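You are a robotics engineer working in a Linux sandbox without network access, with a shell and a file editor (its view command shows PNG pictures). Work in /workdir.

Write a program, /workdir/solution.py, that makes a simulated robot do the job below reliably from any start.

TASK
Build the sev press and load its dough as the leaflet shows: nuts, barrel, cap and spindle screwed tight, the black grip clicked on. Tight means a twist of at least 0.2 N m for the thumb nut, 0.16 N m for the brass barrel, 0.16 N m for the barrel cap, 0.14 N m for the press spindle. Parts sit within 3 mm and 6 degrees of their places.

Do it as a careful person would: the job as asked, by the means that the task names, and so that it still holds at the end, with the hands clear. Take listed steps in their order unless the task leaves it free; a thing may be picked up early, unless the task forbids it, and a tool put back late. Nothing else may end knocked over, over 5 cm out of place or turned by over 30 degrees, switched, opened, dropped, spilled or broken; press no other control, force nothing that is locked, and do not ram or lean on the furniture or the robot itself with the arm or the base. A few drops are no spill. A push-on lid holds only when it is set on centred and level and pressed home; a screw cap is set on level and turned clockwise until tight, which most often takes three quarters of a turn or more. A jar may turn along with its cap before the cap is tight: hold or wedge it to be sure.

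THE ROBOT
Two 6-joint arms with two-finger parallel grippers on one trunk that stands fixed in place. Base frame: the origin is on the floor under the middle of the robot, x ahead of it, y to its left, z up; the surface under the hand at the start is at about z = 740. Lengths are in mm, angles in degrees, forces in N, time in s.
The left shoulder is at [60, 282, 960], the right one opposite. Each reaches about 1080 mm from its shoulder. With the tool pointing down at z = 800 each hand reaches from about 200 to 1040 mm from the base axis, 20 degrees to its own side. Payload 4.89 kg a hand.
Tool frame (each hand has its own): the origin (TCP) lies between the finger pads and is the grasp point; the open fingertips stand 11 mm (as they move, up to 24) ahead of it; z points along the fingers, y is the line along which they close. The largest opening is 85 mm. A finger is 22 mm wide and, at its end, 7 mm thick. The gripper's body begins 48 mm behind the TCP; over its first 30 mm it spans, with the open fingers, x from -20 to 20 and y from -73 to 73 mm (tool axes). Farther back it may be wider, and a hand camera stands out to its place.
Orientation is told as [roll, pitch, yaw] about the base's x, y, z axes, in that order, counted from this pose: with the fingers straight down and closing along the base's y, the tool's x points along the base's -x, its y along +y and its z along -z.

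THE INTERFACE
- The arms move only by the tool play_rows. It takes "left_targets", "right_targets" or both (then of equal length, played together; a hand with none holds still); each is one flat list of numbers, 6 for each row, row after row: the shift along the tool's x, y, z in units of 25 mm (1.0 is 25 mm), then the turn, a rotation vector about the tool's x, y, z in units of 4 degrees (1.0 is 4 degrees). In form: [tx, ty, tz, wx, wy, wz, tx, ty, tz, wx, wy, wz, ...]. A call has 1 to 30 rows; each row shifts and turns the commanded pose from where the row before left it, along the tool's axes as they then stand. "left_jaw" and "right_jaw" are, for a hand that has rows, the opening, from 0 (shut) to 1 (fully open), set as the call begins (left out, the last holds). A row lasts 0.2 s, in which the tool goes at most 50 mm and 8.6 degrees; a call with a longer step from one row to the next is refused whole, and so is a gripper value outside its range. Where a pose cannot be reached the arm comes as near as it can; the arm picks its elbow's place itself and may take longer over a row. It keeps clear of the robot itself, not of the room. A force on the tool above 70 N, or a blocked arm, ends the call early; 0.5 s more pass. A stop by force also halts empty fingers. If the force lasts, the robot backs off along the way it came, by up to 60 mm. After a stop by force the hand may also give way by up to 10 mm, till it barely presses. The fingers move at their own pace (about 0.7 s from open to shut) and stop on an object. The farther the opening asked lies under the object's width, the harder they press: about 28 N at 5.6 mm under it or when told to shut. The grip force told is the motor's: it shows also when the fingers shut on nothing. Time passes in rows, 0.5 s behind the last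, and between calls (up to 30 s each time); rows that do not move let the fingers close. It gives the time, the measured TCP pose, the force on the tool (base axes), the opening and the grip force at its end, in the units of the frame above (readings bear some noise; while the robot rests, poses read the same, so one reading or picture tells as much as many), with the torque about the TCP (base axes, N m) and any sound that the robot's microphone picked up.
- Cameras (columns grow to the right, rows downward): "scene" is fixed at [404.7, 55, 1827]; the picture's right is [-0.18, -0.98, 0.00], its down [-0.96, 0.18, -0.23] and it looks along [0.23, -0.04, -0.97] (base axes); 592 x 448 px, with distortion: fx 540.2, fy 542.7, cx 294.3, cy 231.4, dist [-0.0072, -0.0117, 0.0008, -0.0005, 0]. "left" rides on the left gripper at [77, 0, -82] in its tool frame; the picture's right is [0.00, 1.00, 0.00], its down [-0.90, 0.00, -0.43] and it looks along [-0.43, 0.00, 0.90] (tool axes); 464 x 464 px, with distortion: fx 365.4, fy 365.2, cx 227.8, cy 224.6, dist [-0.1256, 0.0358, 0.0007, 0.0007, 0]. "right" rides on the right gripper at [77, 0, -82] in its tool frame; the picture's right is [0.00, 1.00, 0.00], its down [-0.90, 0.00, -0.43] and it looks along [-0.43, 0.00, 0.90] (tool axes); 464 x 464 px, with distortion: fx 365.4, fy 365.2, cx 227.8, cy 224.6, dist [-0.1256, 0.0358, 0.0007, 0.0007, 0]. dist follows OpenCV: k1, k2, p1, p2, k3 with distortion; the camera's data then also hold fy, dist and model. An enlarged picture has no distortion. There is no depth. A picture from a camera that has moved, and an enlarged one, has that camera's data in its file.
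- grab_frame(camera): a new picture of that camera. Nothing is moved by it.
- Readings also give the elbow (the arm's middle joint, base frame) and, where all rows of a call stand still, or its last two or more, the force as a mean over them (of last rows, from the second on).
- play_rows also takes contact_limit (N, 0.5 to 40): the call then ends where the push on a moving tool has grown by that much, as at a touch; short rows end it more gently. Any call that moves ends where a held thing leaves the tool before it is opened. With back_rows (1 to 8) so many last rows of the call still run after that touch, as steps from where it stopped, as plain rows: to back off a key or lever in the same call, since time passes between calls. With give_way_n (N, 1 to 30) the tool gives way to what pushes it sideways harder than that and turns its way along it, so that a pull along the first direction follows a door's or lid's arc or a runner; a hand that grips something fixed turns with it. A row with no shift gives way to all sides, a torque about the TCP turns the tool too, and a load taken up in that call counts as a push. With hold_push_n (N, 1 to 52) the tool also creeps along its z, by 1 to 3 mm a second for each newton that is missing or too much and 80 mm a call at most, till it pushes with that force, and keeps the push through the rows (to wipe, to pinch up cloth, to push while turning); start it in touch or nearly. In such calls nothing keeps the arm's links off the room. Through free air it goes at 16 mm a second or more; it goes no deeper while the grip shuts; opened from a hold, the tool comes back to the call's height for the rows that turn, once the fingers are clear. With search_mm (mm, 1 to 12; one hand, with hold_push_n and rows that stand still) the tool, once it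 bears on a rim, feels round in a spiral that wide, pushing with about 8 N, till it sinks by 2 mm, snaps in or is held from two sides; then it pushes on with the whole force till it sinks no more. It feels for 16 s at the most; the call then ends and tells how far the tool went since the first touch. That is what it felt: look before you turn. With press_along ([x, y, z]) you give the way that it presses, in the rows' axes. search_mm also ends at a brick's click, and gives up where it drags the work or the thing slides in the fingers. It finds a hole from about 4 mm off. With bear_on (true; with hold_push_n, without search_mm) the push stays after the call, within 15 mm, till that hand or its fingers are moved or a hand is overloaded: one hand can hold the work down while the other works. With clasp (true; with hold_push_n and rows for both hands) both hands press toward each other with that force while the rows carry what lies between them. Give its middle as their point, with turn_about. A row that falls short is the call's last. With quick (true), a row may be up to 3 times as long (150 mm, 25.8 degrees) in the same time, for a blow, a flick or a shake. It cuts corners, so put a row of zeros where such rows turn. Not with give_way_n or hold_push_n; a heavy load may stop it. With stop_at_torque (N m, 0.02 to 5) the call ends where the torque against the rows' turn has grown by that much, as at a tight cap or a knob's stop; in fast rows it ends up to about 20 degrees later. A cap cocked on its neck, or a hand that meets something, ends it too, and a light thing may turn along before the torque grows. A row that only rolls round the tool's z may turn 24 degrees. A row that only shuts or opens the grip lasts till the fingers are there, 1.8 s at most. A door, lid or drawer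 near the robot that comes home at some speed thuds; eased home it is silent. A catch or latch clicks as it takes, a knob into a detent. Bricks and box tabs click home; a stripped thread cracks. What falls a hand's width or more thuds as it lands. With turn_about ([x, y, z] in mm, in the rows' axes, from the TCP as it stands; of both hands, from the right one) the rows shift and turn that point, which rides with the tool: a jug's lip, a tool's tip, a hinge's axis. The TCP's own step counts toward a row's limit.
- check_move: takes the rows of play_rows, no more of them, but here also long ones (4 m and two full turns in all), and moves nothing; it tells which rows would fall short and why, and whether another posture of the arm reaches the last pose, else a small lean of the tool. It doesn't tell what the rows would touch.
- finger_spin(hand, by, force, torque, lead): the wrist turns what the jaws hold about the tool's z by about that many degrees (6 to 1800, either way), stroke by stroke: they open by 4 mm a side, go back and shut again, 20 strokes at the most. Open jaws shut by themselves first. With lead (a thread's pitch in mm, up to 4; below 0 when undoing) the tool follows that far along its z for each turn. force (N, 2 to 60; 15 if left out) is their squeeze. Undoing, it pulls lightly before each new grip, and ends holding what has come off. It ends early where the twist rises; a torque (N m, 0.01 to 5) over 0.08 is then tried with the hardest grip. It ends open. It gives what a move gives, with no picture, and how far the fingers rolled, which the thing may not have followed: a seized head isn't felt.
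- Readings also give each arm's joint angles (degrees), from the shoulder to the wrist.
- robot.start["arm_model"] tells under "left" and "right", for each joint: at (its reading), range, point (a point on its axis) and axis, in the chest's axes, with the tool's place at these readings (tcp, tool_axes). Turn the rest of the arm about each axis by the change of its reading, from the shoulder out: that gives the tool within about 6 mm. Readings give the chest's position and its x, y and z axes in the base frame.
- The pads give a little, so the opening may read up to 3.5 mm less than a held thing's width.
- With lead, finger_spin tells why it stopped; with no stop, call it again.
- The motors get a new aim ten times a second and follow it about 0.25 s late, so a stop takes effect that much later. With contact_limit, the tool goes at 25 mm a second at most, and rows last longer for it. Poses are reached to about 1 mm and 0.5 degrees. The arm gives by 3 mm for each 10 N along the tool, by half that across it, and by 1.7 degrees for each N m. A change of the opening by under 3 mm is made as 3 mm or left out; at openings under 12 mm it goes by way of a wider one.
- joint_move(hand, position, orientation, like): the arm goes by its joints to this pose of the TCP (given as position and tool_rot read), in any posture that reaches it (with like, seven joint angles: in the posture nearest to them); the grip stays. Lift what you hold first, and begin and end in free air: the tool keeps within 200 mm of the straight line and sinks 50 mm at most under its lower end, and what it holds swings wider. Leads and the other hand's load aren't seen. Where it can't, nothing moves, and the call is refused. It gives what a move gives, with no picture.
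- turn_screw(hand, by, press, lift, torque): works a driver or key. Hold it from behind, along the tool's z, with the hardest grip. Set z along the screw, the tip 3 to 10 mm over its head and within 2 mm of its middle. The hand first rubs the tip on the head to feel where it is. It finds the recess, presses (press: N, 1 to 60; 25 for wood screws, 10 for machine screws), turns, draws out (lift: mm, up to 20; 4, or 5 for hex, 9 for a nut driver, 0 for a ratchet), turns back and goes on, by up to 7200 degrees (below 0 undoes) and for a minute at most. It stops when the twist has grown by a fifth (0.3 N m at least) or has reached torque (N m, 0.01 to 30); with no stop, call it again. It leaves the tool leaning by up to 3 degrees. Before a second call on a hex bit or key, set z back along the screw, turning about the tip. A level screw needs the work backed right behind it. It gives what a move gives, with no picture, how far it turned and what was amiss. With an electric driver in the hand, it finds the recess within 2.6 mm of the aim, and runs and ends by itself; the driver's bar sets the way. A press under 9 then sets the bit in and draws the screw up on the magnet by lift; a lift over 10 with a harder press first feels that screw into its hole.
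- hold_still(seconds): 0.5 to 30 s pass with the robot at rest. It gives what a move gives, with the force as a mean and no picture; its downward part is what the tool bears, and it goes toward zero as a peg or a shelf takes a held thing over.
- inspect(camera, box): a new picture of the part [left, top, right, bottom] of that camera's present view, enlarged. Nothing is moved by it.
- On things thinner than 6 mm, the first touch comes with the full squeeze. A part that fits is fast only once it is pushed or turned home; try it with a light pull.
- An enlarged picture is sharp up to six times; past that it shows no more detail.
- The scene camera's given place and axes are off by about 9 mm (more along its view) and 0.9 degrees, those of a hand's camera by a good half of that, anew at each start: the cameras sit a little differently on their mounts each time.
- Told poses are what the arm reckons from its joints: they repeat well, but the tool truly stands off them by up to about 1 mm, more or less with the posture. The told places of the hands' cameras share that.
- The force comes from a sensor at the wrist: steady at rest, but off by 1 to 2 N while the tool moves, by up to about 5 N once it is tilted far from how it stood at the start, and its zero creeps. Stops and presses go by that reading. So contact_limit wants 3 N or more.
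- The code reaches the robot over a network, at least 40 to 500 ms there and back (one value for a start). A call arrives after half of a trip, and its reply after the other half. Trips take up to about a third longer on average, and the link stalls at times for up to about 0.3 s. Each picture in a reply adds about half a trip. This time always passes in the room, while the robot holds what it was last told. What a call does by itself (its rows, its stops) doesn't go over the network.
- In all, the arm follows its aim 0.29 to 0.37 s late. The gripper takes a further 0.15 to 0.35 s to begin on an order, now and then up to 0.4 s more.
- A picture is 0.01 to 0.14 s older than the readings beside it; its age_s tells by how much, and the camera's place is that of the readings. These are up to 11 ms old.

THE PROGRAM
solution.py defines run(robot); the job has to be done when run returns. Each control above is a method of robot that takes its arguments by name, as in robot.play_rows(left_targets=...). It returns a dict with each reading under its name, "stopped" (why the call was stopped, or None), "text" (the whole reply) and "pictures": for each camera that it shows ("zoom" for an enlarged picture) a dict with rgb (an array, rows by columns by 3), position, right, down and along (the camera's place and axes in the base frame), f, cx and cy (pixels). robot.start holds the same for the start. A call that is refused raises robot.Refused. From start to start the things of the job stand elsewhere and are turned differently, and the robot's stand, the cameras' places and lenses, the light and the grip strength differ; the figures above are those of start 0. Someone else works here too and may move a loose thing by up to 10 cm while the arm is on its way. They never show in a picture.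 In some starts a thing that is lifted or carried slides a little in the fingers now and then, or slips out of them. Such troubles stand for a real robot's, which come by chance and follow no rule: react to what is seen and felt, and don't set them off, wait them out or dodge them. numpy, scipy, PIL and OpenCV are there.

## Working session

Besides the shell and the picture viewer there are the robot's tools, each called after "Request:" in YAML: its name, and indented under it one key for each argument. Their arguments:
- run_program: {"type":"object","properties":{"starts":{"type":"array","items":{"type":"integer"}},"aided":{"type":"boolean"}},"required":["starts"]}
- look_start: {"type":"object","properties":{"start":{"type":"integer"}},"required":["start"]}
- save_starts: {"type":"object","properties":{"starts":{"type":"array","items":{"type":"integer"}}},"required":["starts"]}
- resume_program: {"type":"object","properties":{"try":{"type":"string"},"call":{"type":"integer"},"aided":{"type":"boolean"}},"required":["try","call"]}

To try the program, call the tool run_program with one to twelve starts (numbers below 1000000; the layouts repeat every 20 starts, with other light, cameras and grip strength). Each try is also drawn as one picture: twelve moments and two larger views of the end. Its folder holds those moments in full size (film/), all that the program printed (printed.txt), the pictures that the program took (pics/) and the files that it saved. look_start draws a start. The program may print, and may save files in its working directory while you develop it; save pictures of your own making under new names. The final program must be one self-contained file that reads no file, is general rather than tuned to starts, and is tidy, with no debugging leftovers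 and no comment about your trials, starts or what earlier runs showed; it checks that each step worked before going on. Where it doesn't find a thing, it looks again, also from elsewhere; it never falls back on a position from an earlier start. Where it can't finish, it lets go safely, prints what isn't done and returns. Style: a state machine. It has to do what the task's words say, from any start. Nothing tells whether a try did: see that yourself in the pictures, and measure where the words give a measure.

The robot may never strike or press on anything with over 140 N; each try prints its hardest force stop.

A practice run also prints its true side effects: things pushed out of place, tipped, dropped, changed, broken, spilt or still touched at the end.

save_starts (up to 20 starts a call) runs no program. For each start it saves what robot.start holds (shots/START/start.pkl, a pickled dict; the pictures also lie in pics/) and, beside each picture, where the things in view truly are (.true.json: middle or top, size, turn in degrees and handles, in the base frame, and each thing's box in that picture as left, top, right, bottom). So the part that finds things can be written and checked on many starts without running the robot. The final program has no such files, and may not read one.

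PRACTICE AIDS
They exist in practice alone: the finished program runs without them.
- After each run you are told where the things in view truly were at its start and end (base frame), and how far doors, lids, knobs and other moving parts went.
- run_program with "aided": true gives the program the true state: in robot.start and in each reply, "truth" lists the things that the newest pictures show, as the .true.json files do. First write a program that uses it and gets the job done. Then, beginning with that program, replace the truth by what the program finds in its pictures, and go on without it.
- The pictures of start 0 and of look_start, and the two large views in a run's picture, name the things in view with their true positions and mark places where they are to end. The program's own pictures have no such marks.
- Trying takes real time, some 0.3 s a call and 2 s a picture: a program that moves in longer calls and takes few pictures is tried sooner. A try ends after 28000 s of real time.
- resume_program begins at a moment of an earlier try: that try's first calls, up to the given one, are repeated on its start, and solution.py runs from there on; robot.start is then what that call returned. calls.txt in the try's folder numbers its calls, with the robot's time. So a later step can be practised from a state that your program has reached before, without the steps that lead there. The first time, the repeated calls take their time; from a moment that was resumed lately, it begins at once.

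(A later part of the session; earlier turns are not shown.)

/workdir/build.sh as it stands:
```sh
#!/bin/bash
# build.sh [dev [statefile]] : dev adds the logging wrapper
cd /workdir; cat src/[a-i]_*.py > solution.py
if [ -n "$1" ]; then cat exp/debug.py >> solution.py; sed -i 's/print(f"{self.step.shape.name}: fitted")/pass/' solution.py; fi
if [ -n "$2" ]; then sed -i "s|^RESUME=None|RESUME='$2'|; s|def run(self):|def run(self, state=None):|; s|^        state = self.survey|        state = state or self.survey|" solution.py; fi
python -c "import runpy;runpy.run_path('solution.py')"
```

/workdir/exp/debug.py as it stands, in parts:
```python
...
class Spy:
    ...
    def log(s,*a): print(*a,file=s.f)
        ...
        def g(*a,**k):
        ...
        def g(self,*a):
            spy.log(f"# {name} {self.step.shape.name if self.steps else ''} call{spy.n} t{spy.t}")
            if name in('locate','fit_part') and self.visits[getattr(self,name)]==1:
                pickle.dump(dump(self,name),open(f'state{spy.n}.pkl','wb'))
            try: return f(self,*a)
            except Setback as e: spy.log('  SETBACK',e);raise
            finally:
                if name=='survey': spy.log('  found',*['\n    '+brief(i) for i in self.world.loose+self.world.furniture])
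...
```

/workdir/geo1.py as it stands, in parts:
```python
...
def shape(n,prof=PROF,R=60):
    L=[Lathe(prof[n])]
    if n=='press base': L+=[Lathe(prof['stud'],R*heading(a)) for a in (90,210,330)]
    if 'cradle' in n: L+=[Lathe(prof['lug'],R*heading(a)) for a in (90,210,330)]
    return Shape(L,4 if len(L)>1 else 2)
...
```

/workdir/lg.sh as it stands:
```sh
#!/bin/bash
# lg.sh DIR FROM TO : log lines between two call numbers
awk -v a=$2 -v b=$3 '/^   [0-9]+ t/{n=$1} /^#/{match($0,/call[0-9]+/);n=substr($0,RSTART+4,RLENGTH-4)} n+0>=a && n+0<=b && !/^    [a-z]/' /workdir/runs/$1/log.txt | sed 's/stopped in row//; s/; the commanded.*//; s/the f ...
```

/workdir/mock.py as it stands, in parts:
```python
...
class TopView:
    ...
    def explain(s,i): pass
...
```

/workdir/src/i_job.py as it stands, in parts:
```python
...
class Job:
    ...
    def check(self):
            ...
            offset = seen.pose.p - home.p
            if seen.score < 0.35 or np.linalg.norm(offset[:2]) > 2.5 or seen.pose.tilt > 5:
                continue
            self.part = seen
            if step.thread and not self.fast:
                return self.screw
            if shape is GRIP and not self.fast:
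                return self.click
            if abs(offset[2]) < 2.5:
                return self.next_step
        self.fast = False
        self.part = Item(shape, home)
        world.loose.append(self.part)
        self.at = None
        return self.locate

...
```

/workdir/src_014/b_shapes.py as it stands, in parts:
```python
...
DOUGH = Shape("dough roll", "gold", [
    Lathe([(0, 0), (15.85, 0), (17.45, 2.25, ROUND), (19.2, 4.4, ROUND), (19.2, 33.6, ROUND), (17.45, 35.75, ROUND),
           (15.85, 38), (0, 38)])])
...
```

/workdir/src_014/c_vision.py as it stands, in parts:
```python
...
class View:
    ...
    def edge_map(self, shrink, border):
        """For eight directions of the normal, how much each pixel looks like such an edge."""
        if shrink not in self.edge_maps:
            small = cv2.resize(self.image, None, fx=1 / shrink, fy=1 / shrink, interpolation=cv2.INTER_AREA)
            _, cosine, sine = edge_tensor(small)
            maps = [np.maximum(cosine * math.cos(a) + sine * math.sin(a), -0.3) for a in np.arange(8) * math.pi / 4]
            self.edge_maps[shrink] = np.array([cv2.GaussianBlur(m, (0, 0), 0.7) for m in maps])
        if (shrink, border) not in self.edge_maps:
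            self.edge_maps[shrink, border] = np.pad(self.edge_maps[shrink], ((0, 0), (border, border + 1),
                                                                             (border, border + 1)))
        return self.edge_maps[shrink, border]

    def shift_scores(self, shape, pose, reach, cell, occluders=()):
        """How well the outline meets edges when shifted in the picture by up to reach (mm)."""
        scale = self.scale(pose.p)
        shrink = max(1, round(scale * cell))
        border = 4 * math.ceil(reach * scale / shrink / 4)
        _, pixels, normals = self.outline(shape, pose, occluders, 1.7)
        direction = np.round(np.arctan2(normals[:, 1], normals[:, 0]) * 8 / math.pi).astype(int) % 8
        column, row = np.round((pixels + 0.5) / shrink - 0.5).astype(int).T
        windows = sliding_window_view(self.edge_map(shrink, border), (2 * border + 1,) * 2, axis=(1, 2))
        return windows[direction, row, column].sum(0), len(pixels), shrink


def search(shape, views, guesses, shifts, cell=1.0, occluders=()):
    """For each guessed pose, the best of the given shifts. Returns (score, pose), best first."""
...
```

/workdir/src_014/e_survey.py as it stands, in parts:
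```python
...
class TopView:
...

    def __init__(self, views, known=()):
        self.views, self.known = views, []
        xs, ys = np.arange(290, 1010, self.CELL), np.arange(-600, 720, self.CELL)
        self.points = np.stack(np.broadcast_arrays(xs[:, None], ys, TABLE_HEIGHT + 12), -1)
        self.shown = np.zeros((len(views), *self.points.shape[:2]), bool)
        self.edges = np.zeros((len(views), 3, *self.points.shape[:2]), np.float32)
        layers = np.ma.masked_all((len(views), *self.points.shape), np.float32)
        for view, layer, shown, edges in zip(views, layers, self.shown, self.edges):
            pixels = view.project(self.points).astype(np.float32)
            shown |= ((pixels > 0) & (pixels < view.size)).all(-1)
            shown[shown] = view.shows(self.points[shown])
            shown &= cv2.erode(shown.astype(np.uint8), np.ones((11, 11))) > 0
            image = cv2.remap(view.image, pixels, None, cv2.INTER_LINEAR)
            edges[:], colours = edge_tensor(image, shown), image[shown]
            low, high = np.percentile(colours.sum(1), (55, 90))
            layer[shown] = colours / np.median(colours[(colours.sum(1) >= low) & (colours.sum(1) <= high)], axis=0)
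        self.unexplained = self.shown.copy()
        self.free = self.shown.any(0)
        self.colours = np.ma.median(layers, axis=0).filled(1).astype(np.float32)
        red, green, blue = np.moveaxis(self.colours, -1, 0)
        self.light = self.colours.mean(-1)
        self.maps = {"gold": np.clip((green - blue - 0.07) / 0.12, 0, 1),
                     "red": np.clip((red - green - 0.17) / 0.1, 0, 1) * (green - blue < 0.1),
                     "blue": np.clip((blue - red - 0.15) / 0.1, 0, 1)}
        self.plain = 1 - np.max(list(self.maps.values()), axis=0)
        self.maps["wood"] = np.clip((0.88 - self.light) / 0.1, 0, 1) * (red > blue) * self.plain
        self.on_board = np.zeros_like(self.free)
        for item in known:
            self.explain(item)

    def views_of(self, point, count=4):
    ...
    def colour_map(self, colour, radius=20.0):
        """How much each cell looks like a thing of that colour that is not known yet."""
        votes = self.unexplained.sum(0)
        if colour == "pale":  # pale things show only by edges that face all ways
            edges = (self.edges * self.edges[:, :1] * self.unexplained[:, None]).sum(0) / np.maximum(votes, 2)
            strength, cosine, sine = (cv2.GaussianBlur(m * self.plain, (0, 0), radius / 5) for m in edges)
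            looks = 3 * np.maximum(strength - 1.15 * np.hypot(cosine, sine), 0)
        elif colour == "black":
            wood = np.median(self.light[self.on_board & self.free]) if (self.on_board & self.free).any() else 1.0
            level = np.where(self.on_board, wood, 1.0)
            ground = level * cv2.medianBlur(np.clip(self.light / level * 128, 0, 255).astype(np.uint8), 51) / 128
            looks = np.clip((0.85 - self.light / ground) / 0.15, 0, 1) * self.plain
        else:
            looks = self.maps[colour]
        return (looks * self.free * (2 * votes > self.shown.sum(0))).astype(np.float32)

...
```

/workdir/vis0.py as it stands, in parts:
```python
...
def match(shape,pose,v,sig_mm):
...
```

Request:
run_program:
  starts: [21,23,30,32,33,34,36,38]
  aided: true

```text
start 21: the simulator could not run this start; take another

start 23: the simulator could not run this start; take another

start 30: the simulator could not run this start; take another

start 32: the program ran to its end; ended at 1124 s after 498 calls; force stops 0; side effects: none; picture: runs/017_start32/film.png
truly, at the start (base frame, mm): press base middle [616.0, 105.0, 774.0], turned -96.0 degrees; catch dish middle [715.0, 260.0, 761.0], turned -90.0 degrees; leg sleeve middle [636.0, 255.0, 770.0], turned -94.0 degrees; leg sleeve middle [585.0, 295.0, 770.0], turned -90.0 degrees; leg sleeve middle [550.0, 392.0, 770.0], turned 124.0 degrees; three-armed cradle middle [722.0, 445.0, 762.0], turned 1.0 degrees; steel die middle [489.0, -107.0, 753.0], turned 141.0 degrees; dough roll middle [549.0, -296.0, 768.0], turned -26.0 degrees; white piston middle [625.0, -95.0, 760.0], turned -90.0 degrees; thumb nut middle [525.0, 240.0, 756.0], turned -90.0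 degrees; thumb nut middle [525.0, 300.0, 756.0], turned -90.0 degrees; thumb nut middle [498.0, 401.0, 756.0], turned 28.0 degrees; brass barrel middle [732.0, -301.0, 782.0], turned -168.0 degrees; barrel cap middle [540.0, -185.0, 759.0], turned -90.0 degrees; press spindle middle [720.0, -95.0, 783.0], turned -90.0 degrees; black hand grip middle [430.0, -203.0, 753.0], turned -75.0 degrees
truly, at the end (base frame, mm): press base middle [616.0, 105.0, 774.0], turned -96.0 degrees; catch dish middle [616.0, 105.0, 764.0], turned -86.0 degrees; leg sleeve middle [580.0, 56.0, 773.0], turned -120.0 degrees; leg sleeve middle [591.0, 160.0, 773.0], turned -72.0 degrees; leg sleeve middle [675.0, 98.0, 773.0], turned 75.0 degrees; three-armed cradle middle [609.0, 118.0, 801.0], turned 24.0 degrees; white piston middle [615.0, 104.0, 854.0], turned -73.0 degrees; thumb nut middle [675.0, 99.0, 809.0], turned -112.0 degrees; thumb nut middle [591.0, 160.0, 809.0], turned -110.0 degrees; thumb nut middle [580.0, 57.0, 809.0], turned -25.0 degrees; brass barrel middle [616.0, 104.0, 835.0], turned -138.0 degrees; barrel cap middle [616.0, 104.0, 871.0], turned -67.0 degrees; press spindle middle [615.0, 104.0, 900.0], turned 107.0 degrees; black hand grip middle [615.0, 104.0, 937.0], turned -51.0 degrees; yellow t-shirt middle [583.0, -540.0, 772.0], its own corners (two of the hem, then the upper outer ends) [[504.0, -545.0, 741.0], [576.0, -537.0, 741.0], [632.0, -639.0, 741.0], [528.0, -463.0, 741.0]], the middle of its top edge [667.0, -564.0, 745.0], 21% lying open; blue napkin middle [591.0, 668.0, 765.0], its own corners [[550.0, 676.0, 741.0], [588.0, 778.0, 741.0], [542.0, 687.0, 789.0], [657.0, 544.0, 743.0]], 21% lying open
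The press is built and loaded.
time 1123.8 calls 498

start 33: the simulator could not run this start; take another

start 34: the simulator could not run this start; take another

start 36: the program ran to its end; ended at 948 s after 517 calls; force stops 0; side effects: none; picture: runs/017_start36/film.png
truly, at the start (base frame, mm): press base middle [703.0, 129.0, 774.0], turned 90.0 degrees; catch dish middle [654.0, 494.0, 761.0], turned -97.0 degrees; leg sleeve middle [695.0, 559.0, 748.0], turned 3.0 degrees; leg sleeve middle [823.0, 497.0, 770.0], turned 52.0 degrees; leg sleeve middle [674.0, 365.0, 770.0], turned 75.0 degrees; three-armed cradle middle [780.0, 399.0, 764.0], turned 1.0 degrees; steel die middle [635.0, -45.0, 755.0], turned -90.0 degrees; dough roll middle [717.0, -255.0, 768.0], turned -173.0 degrees; white piston middle [725.0, -45.0, 760.0], turned -90.0 degrees; thumb nut middle [625.0, 290.0, 756.0], turned -90.0 degrees; thumb nut middle [625.0, 350.0, 756.0], turned -90.0 degrees; thumb nut middle [587.0, 424.0, 752.0], turned 9.0 degrees; brass barrel middle [752.0, -135.0, 782.0], turned -61.0 degrees; barrel cap middle [663.0, -155.0, 759.0], turned -10.0 degrees; press spindle middle [845.0, 2.0, 754.0], turned 81.0 degrees; black hand grip middle [551.0, -256.0, 753.0], turned -38.0 degrees
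truly, at the end (base frame, mm): press base middle [703.0, 130.0, 774.0], turned 90.0 degrees; catch dish middle [703.0, 129.0, 764.0], turned -120.0 degrees; leg sleeve middle [733.0, 182.0, 773.0], turned 68.0 degrees; leg sleeve middle [732.0, 77.0, 773.0], turned 16.0 degrees; leg sleeve middle [642.0, 131.0, 773.0], turned 30.0 degrees; three-armed cradle middle [710.0, 143.0, 801.0], turned -31.0 degrees; thumb nut middle [643.0, 130.0, 809.0], turned -107.0 degrees; thumb nut middle [732.0, 78.0, 809.0], turned -123.0 degrees; thumb nut middle [733.0, 182.0, 809.0], turned -29.0 degrees; brass barrel middle [702.0, 130.0, 836.0], turned -33.0 degrees; barrel cap middle [702.0, 130.0, 871.0], turned 9.0 degrees; press spindle middle [702.0, 130.0, 900.0], turned 82.0 degrees; black hand grip middle [702.0, 130.0, 937.0], turned -15.0 degrees; yellow t-shirt middle [683.0, -491.0, 772.0], its own corners (two of the hem, then the upper outer ends) [[604.0, -495.0, 741.0], [676.0, -487.0, 741.0], [732.0, -589.0, 741.0], [628.0, -414.0, 741.0]], the middle of its top edge [767.0, -514.0, 745.0], 21% lying open; leg board middle [730.0, 395.0, 748.0], turned -90.0 degrees
The press is built and loaded.
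time 947.5 calls 517

start 38: the program ran to its end; ended at 1271 s after 607 calls; force stops 0; side effects: none; picture: runs/017_start38/film.png
truly, at the start (base frame, mm): press base middle [657.0, 94.0, 774.0], turned -82.0 degrees; catch dish middle [716.0, 262.0, 761.0], turned -90.0 degrees; leg sleeve middle [564.0, 223.0, 770.0], turned -86.0 degrees; leg sleeve middle [651.0, 263.0, 770.0], turned 7.0 degrees; leg sleeve middle [543.0, 357.0, 770.0], turned -52.0 degrees; three-armed cradle middle [670.0, 433.0, 763.0], turned -84.0 degrees; steel die middle [492.0, -104.0, 754.0], turned -32.0 degrees; dough roll middle [590.0, -272.0, 768.0], turned 134.0 degrees; white piston middle [658.0, -95.0, 760.0], turned 55.0 degrees; thumb nut middle [526.0, 241.0, 756.0], turned -90.0 degrees; thumb nut middle [525.0, 301.0, 756.0], turned -90.0 degrees; thumb nut middle [567.0, 473.0, 756.0], turned 156.0 degrees; brass barrel middle [776.0, -179.0, 780.0], turned -92.0 degrees; barrel cap middle [540.0, -185.0, 759.0], turned -90.0 degrees; press spindle middle [731.0, -47.0, 754.0], turned 110.0 degrees; black hand grip middle [371.0, -246.0, 753.0], turned -6.0 degrees
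truly, at the end (base frame, mm): press base middle [657.0, 95.0, 774.0], turned -82.0 degrees; catch dish middle [657.0, 95.0, 764.0], turned -133.0 degrees; leg sleeve middle [717.0, 103.0, 773.0], turned -94.0 degrees; leg sleeve middle [620.0, 142.0, 773.0], turned 42.0 degrees; leg sleeve middle [635.0, 39.0, 773.0], turned -79.0 degrees; three-armed cradle middle [672.0, 96.0, 801.0], turned -82.0 degrees; thumb nut middle [620.0, 142.0, 809.0], turned -108.0 degrees; thumb nut middle [635.0, 39.0, 809.0], turned -128.0 degrees; thumb nut middle [717.0, 103.0, 809.0], turned 111.0 degrees; brass barrel middle [657.0, 94.0, 836.0], turned -62.0 degrees; barrel cap middle [657.0, 94.0, 871.0], turned -77.0 degrees; press spindle middle [657.0, 94.0, 900.0], turned 72.0 degrees; black hand grip middle [657.0, 94.0, 937.0], turned 23.0 degrees; yellow t-shirt middle [583.0, -541.0, 772.0], its own corners (two of the hem, then the upper outer ends) [[504.0, -545.0, 741.0], [576.0, -537.0, 741.0], [632.0, -639.0, 741.0], [528.0, -464.0, 741.0]], the middle of its top edge [667.0, -564.0, 745.0], 21% lying open; blue napkin middle [592.0, 668.0, 765.0], its own corners [[550.0, 676.0, 741.0], [588.0, 778.0, 741.0], [542.0, 687.0, 789.0], [657.0, 544.0, 743.0]], 21% lying open; leg board middle [630.0, 346.0, 748.0], turned -90.0 degrees
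thumb nut: it did not come up with the hand
thumb nut: it is not where it was seen
The press is built and loaded.
time 1270.6 calls 607
```

```bash
cd /workdir; ls -d runs/017*; for d in runs/017*; do echo $d $(ls $d | tr '\n' ' ' | cut -c1-200); done; free -m; df -h /workdir | tail -1; ps aux --sort=-%mem | head -5 | cut -c1-160
cat > sum.py <<'E'
import sys,re
for r in sys.argv[1:]:
    L=open(f'runs/{r}/log.txt').read().split('\n');out=[];cur=None;seq=[]
    for l in L:
        if l.startswith('#'):
            w=l.split();st=w[1];name=' '.join(w[2:-2])
            if not seq: first=w[-2][4:]
            if st=='next_step':
                s=' '.join(seq)
                if re.sub(r'^survey ','',s) not in('locate pick fit_part check','locate pick fit_part start_thread screw check','locate pick fit_part click check'): out.append(f'  {name} [{first}-{w[-2][4:]}]: {s}')
                seq=[]
            else: seq.append(st if st not in('recover',) else f'RECOVER@{w[-2][4:]}')
        elif 'SETBACK' in l: seq.append('('+l.strip()[8:60]+')')
        elif 'search=' in l: seq.append('~feel')
        elif re.search(r'thud|crack',l): seq.append('!'+re.search(r'thud|crack',l).group(0)+'@'+l.split()[0])
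        elif 'REFUSED' in l or 'Error' in l: seq.append(l[:100])
    print(r);print('\n'.join(out+(['  END '+' '.join(seq)] if seq!=['finish'] else [])))
E
python sum.py 017_start32 017_start36 017_start38
```

```text
runs/017_start21
runs/017_start23
runs/017_start30
runs/017_start32
runs/017_start33
runs/017_start34
runs/017_start36
runs/017_start38
runs/017_start21 log.txt pics printed.txt solution.py
runs/017_start23 log.txt pics printed.txt solution.py
runs/017_start30 log.txt pics printed.txt solution.py
runs/017_start32 calls.txt film film.png log.txt pics printed.txt solution.py state110.pkl state119.pkl state132.pkl state141.pkl state153.pkl state163.pkl state202.pkl state213.pkl state250.pkl state259.pkl state295.
runs/017_start33 log.txt pics printed.txt solution.py
runs/017_start34 log.txt pics printed.txt solution.py
runs/017_start36 calls.txt film film.png log.txt pics printed.txt solution.py state100.pkl state112.pkl state121.pkl state134.pkl state146.pkl state157.pkl state168.pkl state205.pkl state214.pkl state250.pkl state259.
runs/017_start38 calls.txt film film.png log.txt pics printed.txt solution.py state111.pkl state120.pkl state133.pkl state142.pkl state155.pkl state245.pkl state285.pkl state295.pkl state333.pkl state344.pkl state380.
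               total        used        free      shared  buff/cache   available
Mem:            3984         330        3586          13         289        3653
Swap:              0           0           0
/dev/vda        252G  3.0G   79G   4% /
USER       PID %CPU %MEM    VSZ   RSS TTY      STAT START   TIME COMMAND
root         1  0.4  0.3  66508 13756 ?        S<Ll 07:41   1:34 /process_api --firecracker-init --addr 0.0.0.0:2024 --max-ws-buffer-size 32768 --block-local-co
agent    11393  0.0  0.1   7112  4236 ?        R    14:06   0:00 ps aux --sort=-%mem
agent    11353  0.0  0.0   6364  3572 ?        S    14:06   0:00 bash /dev/fd/3
017_start32

017_start36
  press spindle [427-489]: locate pick set_down locate pick fit_part start_thread check screw check
017_start38
  thumb nut [155-285]: locate pick (it did not come up with the hand) RECOVER@167 survey locate pick locate (it is not where it was seen) RECOVER@208 survey locate pick fit_part start_thread screw check
  press spindle [516-578]: locate pick set_down locate pick fit_part start_thread check screw check
```

```bash
cd /workdir && for s in 21 23 30 33 34; do echo "== $s: $(wc -l < runs/017_start$s/log.txt) lines; pics $(ls runs/017_start$s/pics | wc -l)"; tail -2 runs/017_start$s/log.txt | cut -c1-200; cat runs/017_start$s/printed.txt | head -5; ls -l --time-style=full-iso runs/017_start$s | awk '{print $7,$9}' | tr '\n' ' '; echo; done; ls -l --time-style=full-iso runs/017_start3[268]/{solution.py,log.txt} | awk '{print $7,$9}'
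```

```text
== 21: 29 lines; pics 56
   42 t48.4 l n8 jaw=85 p[754.5, 144.9, 970.2] r[0.0, 15.8, 3.4] F[0.0, -0.4, 0.1] T[0.09, -0.01, 0.0] w85.2 g0.0   
  > calibrate_cameras.calibrate v[35, 37, 39, 41, 43] press base sc0.81 su712 p[753.0, 145.1, 739.9] tilt0.1 yaw31.6 TRUE [753.0, 146.0, 774.0] tilt0 z[740.0, 808.0]
  12:55:36.088752394 log.txt 12:53:45.945540745 pics 12:52:05.132761868 printed.txt 12:52:04.722311500 solution.py 
== 23: 30 lines; pics 58
   44 t67.4 l n8 jaw=85 p[690.8, 154.8, 971.3] r[0.1, 16.0, 2.2] F[0.3, 0.1, 0.0] T[-0.01, 0.03, 0.02] w85.0 g0.1   
  > calibrate_cameras.calibrate v[37, 39, 41, 43, 45] press base sc0.87 su785 p[688.1, 155.0, 740.0] tilt0.1 yaw116.1 TRUE [688.0, 155.0, 774.0] tilt0 z[740.0, 808.0]
  12:55:38.228752298 log.txt 12:56:04.748751107 pics 12:51:36.109026985 printed.txt 12:51:35.782756427 solution.py 
== 30: 30 lines; pics 58
   44 t56.8 l n8 jaw=85 p[751.6, 97.7, 971.4] r[0.1, 15.8, -0.1] F[-0.5, 0.1, 0.3] T[-0.02, -0.09, -0.04] w85.3 g0.0   
  > calibrate_cameras.calibrate v[37, 39, 41, 43, 45] press base sc0.86 su808 p[749.9, 97.3, 739.3] tilt0.2 yaw33.6 TRUE [750.0, 98.0, 774.0] tilt0 z[740.0, 808.0]
  12:53:32.716757934 log.txt 12:55:31.708752590 pics 12:51:35.365097910 printed.txt 12:51:35.052403022 solution.py 
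== 33: 30 lines; pics 58
   44 t63.9 l n8 jaw=85 p[675.4, 2.9, 971.2] r[-0.1, 15.9, -9.2] F[0.0, 0.6, -0.6] T[-0.1, 0.01, 0.05] w85.2 g0.0   
  > calibrate_cameras.calibrate v[37, 39, 41, 43, 45] press base sc0.82 su733 p[674.7, 2.6, 740.8] tilt0.1 yaw26.3 TRUE [675.0, 2.0, 774.0] tilt0 z[740.0, 808.0]
  12:53:43.672757442 log.txt 12:53:39.558760602 pics 12:51:33.440551293 printed.txt 12:51:33.120043060 solution.py 
== 34: 30 lines; pics 58
   44 t49.5 l n8 jaw=85 p[620.6, 2.7, 971.5] r[0.1, 16.1, -11.6] F[0.0, -0.6, -0.4] T[0.07, 0.03, 0.0] w85.2 g0.0   
  > calibrate_cameras.calibrate v[37, 39, 41, 43, 45] press base sc0.87 su802 p[619.2, 4.2, 739.5] tilt0.1 yaw25.9 TRUE [619.0, 5.0, 774.0] tilt0 z[740.0, 808.0]
  12:53:24.956758283 log.txt 12:55:31.708752590 pics 12:51:35.274210154 printed.txt 12:51:34.942009581 solution.py 
14:00:03.160578728 runs/017_start32/log.txt
12:52:06.244761818 runs/017_start32/solution.py
13:53:24.332596639 runs/017_start36/log.txt
12:52:05.252680772 runs/017_start36/solution.py
14:04:38.672566355 runs/017_start38/log.txt
12:52:04.395602059 runs/017_start38/solution.py
```

```bash
cd /workdir && ./lg.sh 017_start38 155 169 200; ./lg.sh 017_start38 194 209 200 | grep -v '^   [0-9]'; ./lg.sh 017_start38 234 256 200 | grep -v '^   [0-9]'
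```

```text
# next_step cradle call155 t295.8
# locate thumb nut call155 t295.8
   156 t299.9 l n6 jaw=85 p[524.6,301.6,861.9] r[-0.1,-0.2,-57.9] F[-0.2,-0.6,0.0] T[0.12,-0.03,-0.02] w85.2 g0.1   
   158 t302.8 l n6 jaw=85 p[527.0,301.9,861.4] r[0.3,-0.3,62.0] F[-0.1,0.4,0.1] T[-0.04,-0.01,-0.01] w85.2 g0.1   
  > locate.recognise v[157,159] thumb nut sc0.85 su143 p[526.1,301.6,748.3] tilt0.3 yaw0.0 TRUE [525.0,301.0,756.0] tilt0 z[749.0,764.0]
# pick thumb nut call159 t302.8
  > grasp tool0 lean0 Band(width=25.8,height=9.5,depth=5) pad[ 0.   0.  18.9] open40
   160 t306.0 l n2 jaw=39.8 p[526.3,301.7,811.9] r[0.5,-0.1,56.3] F[-0.1,-0.4,0.4] T[0.07,0.01,0.01] w40.3 g0.2   
  > pick.fit v[157,159,161] thumb nut sc0.87 su213 p[526.1,301.6,748.4] tilt0.0 yaw-18.6 TRUE [525.0,301.0,756.0] tilt0 z[749.0,764.0]
  > pick.fit v[161] thumb nut sc0.78 su72 p[526.1,301.7,748.6] tilt0.5 yaw-18.6 TRUE [525.0,301.0,756.0] tilt0 z[749.0,764.0]
   162 t310.4 l n11 contact=4 p[526.5,301.2,776.8] r[-0.2,-0.1,56.3] F[-0.3,0.3,0.4] T[-0.01,-0.04,-0.01] w40.3 g0.0   
   163 t312.2 l n1 jaw=0 p[526.5,301.2,777.0] r[-0.3,-0.1,56.3] F[0.2,0.4,0.1] T[-0.04,0.0,0.0] w24.8 g41.3   
   164 t314.2 l n4  p[526.0,301.2,804.9] r[-0.2,-0.1,56.3] F[-0.3,0.0,-0.1] T[0.0,-0.05,-0.03] w0.0 g29.9 STOP  4 : the held thing left the tool
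   165 t315.4 l n1  p[526.1,301.2,804.8] r[-0.2,-0.1,56.3] F[-0.2,0.0,-0.3] T[-0.01,-0.04,-0.02] w0.0 g29.7   
   166 t316.7 l n1  p[526.1,301.2,804.9] r[-0.2,-0.1,56.3] F[-0.2,0.1,-0.4] T[-0.01,-0.04,-0.03] w0.0 g29.6   
   167 t317.9 l n1  p[526.1,301.2,804.9] r[-0.2,-0.1,56.3] F[0.0,0.0,-0.4] T[0.0,-0.02,-0.02] w0.0 g29.7   
  SETBACK it did not come up with the hand
# recover thumb nut call167 t317.9
   168 t319.1 l n1  p[526.1,301.2,804.9] r[-0.2,-0.1,56.3] F[-0.1,-0.4,-0.6] T[0.05,-0.02,-0.02] w0.0 g30.2   
   169 t320.4 l n1  p[526.1,301.2,804.9] r[-0.2,-0.1,56.3] F[-0.2,-0.3,-0.1] T[0.05,-0.04,-0.03] w0.0 g30.0   
  found 
# locate thumb nut call197 t355.0
  > locate.recognise v[200,202] thumb nut sc0.85 su143 p[526.3,300.6,748.3] tilt0.3 yaw0.0 TRUE [526.0,300.0,756.0] tilt0 z[749.0,764.0]
# pick thumb nut call202 t388.8
  > grasp tool0 lean0 Band(width=25.8,height=9.5,depth=5) pad[ 0.   0.  18.9] open40
  > pick.fit v[200,202,204] thumb nut sc0.61 su113 p[526.3,300.6,748.3] tilt0.2 yaw89.9
  > pick.fit v[204] thumb nut sc0.09 su-28 p[526.3,300.5,748.2] tilt0.2 yaw89.9
# locate thumb nut call204 t391.4
  > locate.recognise v[206,208] thumb nut sc0.20 su9 p[513.4,300.5,749.3] tilt63.6 yaw164.0
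  SETBACK it is not where it was seen
# recover thumb nut call208 t397.9
# locate thumb nut call235 t437.3
  > locate.recognise v[238,240] thumb nut sc0.84 su140 p[526.4,241.6,748.6] tilt0.6 yaw0.0 TRUE [526.0,241.0,756.0] tilt0 z[749.0,764.0]
# pick thumb nut call240 t468.5
  > grasp tool1 lean0 Band(width=25.8,height=9.5,depth=5) pad[ 0.   0.  18.9] open40
  > pick.fit v[238,240,242] thumb nut sc0.87 su208 p[526.3,241.4,748.5] tilt0.5 yaw-29.8 TRUE [526.0,241.0,756.0] tilt0 z[749.0,764.0]
  > pick.fit v[242] thumb nut sc0.78 su70 p[526.4,241.0,748.4] tilt0.3 yaw-29.8 TRUE [526.0,241.0,756.0] tilt0 z[749.0,764.0]
# fit_part thumb nut call245 t479.7
  > see_load.fit v[247] thumb nut sc0.61 su47 p[622.3,142.5,835.6] tilt0.1 yaw-36.9 TRUE [622.0,142.0,843.0] tilt1 z[835.0,851.0]
  > see_load.best_fit v[247] thumb nut sc0.64 su49 p[622.8,142.3,835.0] tilt1.3 yaw-37.9 TRUE [622.0,142.0,843.0] tilt1 z[835.0,851.0]
  > see_press.best_fit v[248,247] press sc0.72 su364 p[658.1,95.1,739.9] tilt0.4 yaw38.1 TRUE [657.0,94.0,774.0] tilt0 z[740.0,808.0]
# start_thread thumb nut call252 t491.1
# screw thumb nut call255 t498.8
```

```bash
cd /workdir && cat > ed.py <<'E'
def sub(p,*pairs):
    p='/workdir/src/'+[f for f in __import__('os').listdir('/workdir/src') if f.startswith(p+'_')][0];s=open(p).read()
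    for a,b in pairs:
        assert s.count(a)==1,(p,a,s.count(a))
        s=s.replace(a,b)
    open(p,'w').write(s)
E
python - <<'E'
from ed import sub
sub('c',('''        """For eight directions of the normal, how much each pixel looks like such an edge."""
''','''        """For eight directions of the normal, how much each pixel looks like such an edge, in hundredths."""
'''),
('''            self.edge_maps[shrink] = np.array([cv2.GaussianBlur(m, (0, 0), 0.7) for m in maps])
        if (shrink, border) not in self.edge_maps:
            self.edge_maps[shrink, border] = np.pad(self.edge_maps[shrink], ((0, 0), (border, border + 1),
                                                                             (border, border + 1)))
        return self.edge_maps[shrink, border]
''','''            self.edge_maps[shrink] = np.round([100 * cv2.GaussianBlur(m, (0, 0), 0.7) for m in maps]).astype(np.int8)
        return np.pad(self.edge_maps[shrink], ((0, 0), (border, border + 1), (border, border + 1)))
'''),
('''        border = 4 * math.ceil(reach * scale / shrink / 4)
''','''        border = math.ceil(reach * scale / shrink) + 1
'''),
('''windows[direction, row, column].sum(0), len''','''windows[direction, row, column].sum(0, np.int32) / 100, len'''))
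sub('e',('''        layers = np.ma.masked_all((len(views), *self.points.shape), np.float32)
''','''        layers = np.full((len(views), *self.points.shape), np.inf, np.float32)
'''),
('''        self.colours = np.ma.median(layers, axis=0).filled(1).astype(np.float32)
        red, green, blue = np.moveaxis(self.colours, -1, 0)
        self.light = self.colours.mean(-1)
''','''        layers.sort(0)
        count = self.shown.sum(0)[None, ..., None]
        median = sum(np.take_along_axis(layers, (count - k) // 2, 0)[0] for k in (0, 1)) / 2 if len(views) > 1 else layers[0]
        red, green, blue = np.moveaxis(np.where(self.free[..., None], median, 1), -1, 0)
        self.light = (red + green + blue) / 3
'''.replace(' if len(views) > 1 else layers[0]','')),
('''            edges = (self.edges * self.edges[:, :1] * self.unexplained[:, None]).sum(0) / np.maximum(votes, 2)
''','''            edges = sum(edges * edges[0] * shown for edges, shown in zip(self.edges, self.unexplained))
            edges = edges / np.maximum(votes, 2)
'''),
('def __init__(self, views, known=()):','def __init__(self, views):'),
('''        for item in known:
            self.explain(item)
''',''))
E
grep -n "\.colours" src/*.py; sed -i 's/^top=TopView(views);mem(.top2.)/del top;top=TopView(views);mem("top2")/' t24.py; OMP_NUM_THREADS=1 python t24.py
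```

```text
import                 peak 86 MB now 87 MB  cpu 0.6
views [464 464]        peak 151 MB now 151 MB  cpu 0.9
top                    peak 267 MB now 223 MB  cpu 3.5
press                  peak 267 MB now 233 MB  cpu 4.0
furniture              peak 267 MB now 252 MB  cpu 4.9
calibrate              peak 267 MB now 254 MB  cpu 6.9
top2                   peak 309 MB now 263 MB  cpu 9.3
cloths                 peak 309 MB now 264 MB  cpu 9.3
parts 15               peak 309 MB now 281 MB  cpu 44.2
[(0, 0), (1, 1), (1, 1), (1, 1), (1, 1), (2, 2), (2, 2), (2, 2), (2, 2), (2, 2), (2, 2), (2, 2), (2, 2), (1, 1), (1, 1), (0, 0), (1, 0), (1, 0), (1, 0), (1, 0), (1, 0)]
```

```bash
cd /workdir && cat > tw.py <<'E'
import sys,re,collections
import numpy as np
for r in sys.argv[1:]:
    L=open(f'runs/{r}/log.txt').read().split('\n');st=None;out=[];sc=collections.defaultdict(list);prev=None
    for l in L:
        if l.startswith('#'):
            if st=='screw': out[-1]+=' '+' '.join(f'{t*100:.0f}' for t in T[-4:])+f' /{tot:.0f}'
            st=l.split()[1];name=l.split()[-3];T=[];tot=0;yaw=None
        m=re.match(r'   (\d+) t\S+ (\w) n(\d+) (.*?) ?p(\[.*?\]) r(\[.*?\]) F(\[.*?\]) T(\[.*?\]) w(\S+) g(\S+)',l)
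        if m:
            p,rr,F,Tq=[eval(m.group(k)) for k in(5,6,7,8)];o=m.group(4)
            if st=='start_thread' and 'contact=6' in o: out.append(f'{name} rise{p[2]-prev[2]:.1f}'+('' if 'STOP' in l else ' nostop'))
            if st=='screw' and float(m.group(10))>8 and 'jaw' not in o:
                T.append(Tq[2]);tot+=(yaw-rr[2]+10)%360-10
            prev=p;yaw=rr[2]
            if st=='click' and 'snap' in l: out.append('snap@'+o)
        m=re.match(r'  > (\w+)\.(\w+) v(\[.*?\]) (.*?) sc(\S+)',l)
        if m: sc[m.group(1)+('1' if m.group(1)=='pick' and ',' not in m.group(3) else '')].append((float(m.group(5)),m.group(4).split()[-1]))
    print(r,' | '.join(out));print('    least:',{k:min(v) for k,v in sc.items()})
E
python tw.py 017_start32 017_start36 017_start38; grep -h "check.best_fit" runs/017_start3[268]/log.txt | grep -E "dough|piston|die|spindle|grip" | cut -c1-170
```

```text
017_start32 nut rise0.0 6 5 -17 36 /1407 | nut rise0.0 5 5 3 55 /1364 | nut rise0.0 5 5 -20 42 /1361 | barrel rise0.0 4 -28 32 /626 | cap rise0.0 4 -24 29 /623 | spindle rise0.0 -16 18 23 26 /1172 | snap@hold=35
    least: {'calibrate_cameras': (0.87, 'base'), 'locate': (0.75, 'grip'), 'pick': (0.75, 'cradle'), 'pick1': (0.69, 'spindle'), 'see_load': (0.24, 'cradle'), 'see_press': (0.5, 'press'), 'check': (0.63, 'sleeve'), 'see_seat': (0.62, 'cradle')}
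017_start36 nut rise0.0 3 2 -22 36 /1404 | nut rise0.0 3 3 -24 36 /1418 | nut rise0.0 2 3 -21 36 /1377 | barrel rise0.1 -2 -23 30 /623 | cap rise0.1 4 -23 28 /624 | spindle rise0.1 3 2 -22 25 /1211 | snap@hold=20
    least: {'calibrate_cameras': (0.84, 'base'), 'locate': (0.66, 'spindle'), 'pick': (0.68, 'spindle'), 'pick1': (0.56, 'spindle'), 'see_load': (0.23, 'cradle'), 'see_press': (0.49, 'press'), 'check': (0.58, 'roll'), 'see_seat': (0.57, 'spindle')}
017_start38 nut rise0.0 1 1 -5 51 /1364 | nut rise0.0 1 -18 28 34 /1371 | nut rise0.0 1 1 -21 35 /1365 | barrel rise0.1 6 -19 29 /623 | cap rise0.0 6 -22 32 /624 | spindle rise0.0 0 -19 23 25 /1215 | snap@hold=20
    least: {'calibrate_cameras': (0.87, 'base'), 'locate': (0.2, 'nut'), 'pick': (0.61, 'nut'), 'pick1': (0.09, 'nut'), 'see_load': (0.56, 'nut'), 'see_press': (0.52, 'press'), 'check': (0.64, 'sleeve'), 'see_seat': (0.28, 'cap')}
  > check.best_fit v[316] steel die sc0.67 su85 p[614.9, 104.8, 801.9] tilt0.4 yaw23.9 TRUE [615.0, 105.0, 808.0] tilt0 z[802.0, 814.0]
  > check.best_fit v[371] dough roll sc0.75 su76 p[615.2, 104.1, 807.0] tilt1.9 yaw23.9 TRUE [617.0, 104.0, 824.0] tilt0 z[805.0, 843.0]
  > check.best_fit v[393] white piston sc0.77 su72 p[614.4, 104.2, 843.4] tilt0.4 yaw23.8 TRUE [615.0, 105.0, 854.0] tilt0 z[843.0, 865.0]
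  > check.best_fit v[469] press spindle sc0.69 su68 p[614.7, 104.4, 867.0] tilt0.1 yaw23.7 TRUE [615.0, 104.0, 900.0] tilt0 z[866.0, 934.0]
  > check.best_fit v[496] black hand grip sc0.73 su94 p[614.5, 104.3, 924.4] tilt0.1 yaw39.1 TRUE [615.0, 104.0, 937.0] tilt0 z[924.0, 950.0]
  > check.best_fit v[320] steel die sc0.69 su86 p[702.9, 130.0, 800.8] tilt0.0 yaw89.5 TRUE [702.0, 130.0, 808.0] tilt0 z[802.0, 814.0]
  > check.best_fit v[376] dough roll sc0.58 su36 p[702.2, 129.7, 804.9] tilt2.4 yaw89.5 TRUE [700.0, 130.0, 824.0] tilt0 z[805.0, 843.0]
  > check.best_fit v[396] white piston sc0.77 su72 p[702.5, 129.9, 842.1] tilt0.3 yaw89.5 TRUE [702.0, 130.0, 854.0] tilt0 z[843.0, 865.0]
  > check.best_fit v[465] press spindle sc0.71 su77 p[702.4, 130.0, 879.2] tilt0.1 yaw89.8 TRUE [702.0, 130.0, 913.0] tilt0 z[879.0, 947.0]
  > check.best_fit v[488] press spindle sc0.66 su66 p[702.1, 130.3, 866.7] tilt0.2 yaw89.8 TRUE [702.0, 130.0, 900.0] tilt0 z[866.0, 934.0]
  > check.best_fit v[515] black hand grip sc0.73 su94 p[702.7, 130.0, 923.1] tilt0.1 yaw105.0 TRUE [702.0, 130.0, 937.0] tilt0 z[924.0, 950.0]
  > check.best_fit v[401] steel die sc0.71 su90 p[657.7, 94.9, 801.7] tilt0.1 yaw38.2 TRUE [657.0, 94.0, 808.0] tilt0 z[802.0, 814.0]
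  > check.best_fit v[459] dough roll sc0.77 su78 p[658.3, 94.3, 806.5] tilt1.9 yaw38.3 TRUE [659.0, 94.0, 824.0] tilt0 z[805.0, 843.0]
  > check.best_fit v[481] white piston sc0.74 su73 p[657.8, 95.0, 842.7] tilt0.1 yaw38.2 TRUE [657.0, 94.0, 854.0] tilt0 z[843.0, 865.0]
  > check.best_fit v[551] press spindle sc0.67 su69 p[658.0, 94.9, 879.5] tilt0.2 yaw38.4 TRUE [657.0, 94.0, 913.0] tilt0 z[879.0, 947.0]
  > check.best_fit v[577] press spindle sc0.69 su69 p[658.3, 94.7, 866.2] tilt0.1 yaw38.4 TRUE [657.0, 94.0, 900.0] tilt0 z[866.0, 934.0]
  > check.best_fit v[605] black hand grip sc0.71 su91 p[657.6, 95.1, 923.7] tilt0.2 yaw53.3 TRUE [657.0, 94.0, 937.0] tilt0 z[924.0, 950.0]
```

```bash
cd /workdir && python - <<'E'
from ed import sub
sub('e',('''*self.points.shape[:2]), np.float32)
        layers''','''*self.points.shape[:2]), np.float16)
        layers'''),
('''sum(edges * edges[0] * shown for edges, shown in zip(self.edges, self.unexplained))''','''sum(edges * np.float32(edges[0] * shown) for edges, shown in zip(self.edges, self.unexplained))'''))
sub('i',('''            if abs(offset[2]) < 2.5:''','''            if abs(offset[2]) < (5 if shape is DOUGH else 2.5):  # the piston tells the dough's height better'''))
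E
OMP_NUM_THREADS=1 python t24.py | tail -4; ./build.sh dev
```

```text
top2                   peak 288 MB now 244 MB  cpu 10.2
cloths                 peak 288 MB now 245 MB  cpu 10.3
parts 15               peak 288 MB now 269 MB  cpu 50.1
[(0, 0), (1, 1), (1, 1), (1, 1), (1, 1), (2, 2), (2, 2), (2, 2), (2, 2), (2, 2), (2, 2), (2, 2), (2, 2), (1, 1), (1, 1), (0, 0), (1, 0), (1, 0), (1, 0), (1, 0), (1, 0)]
```

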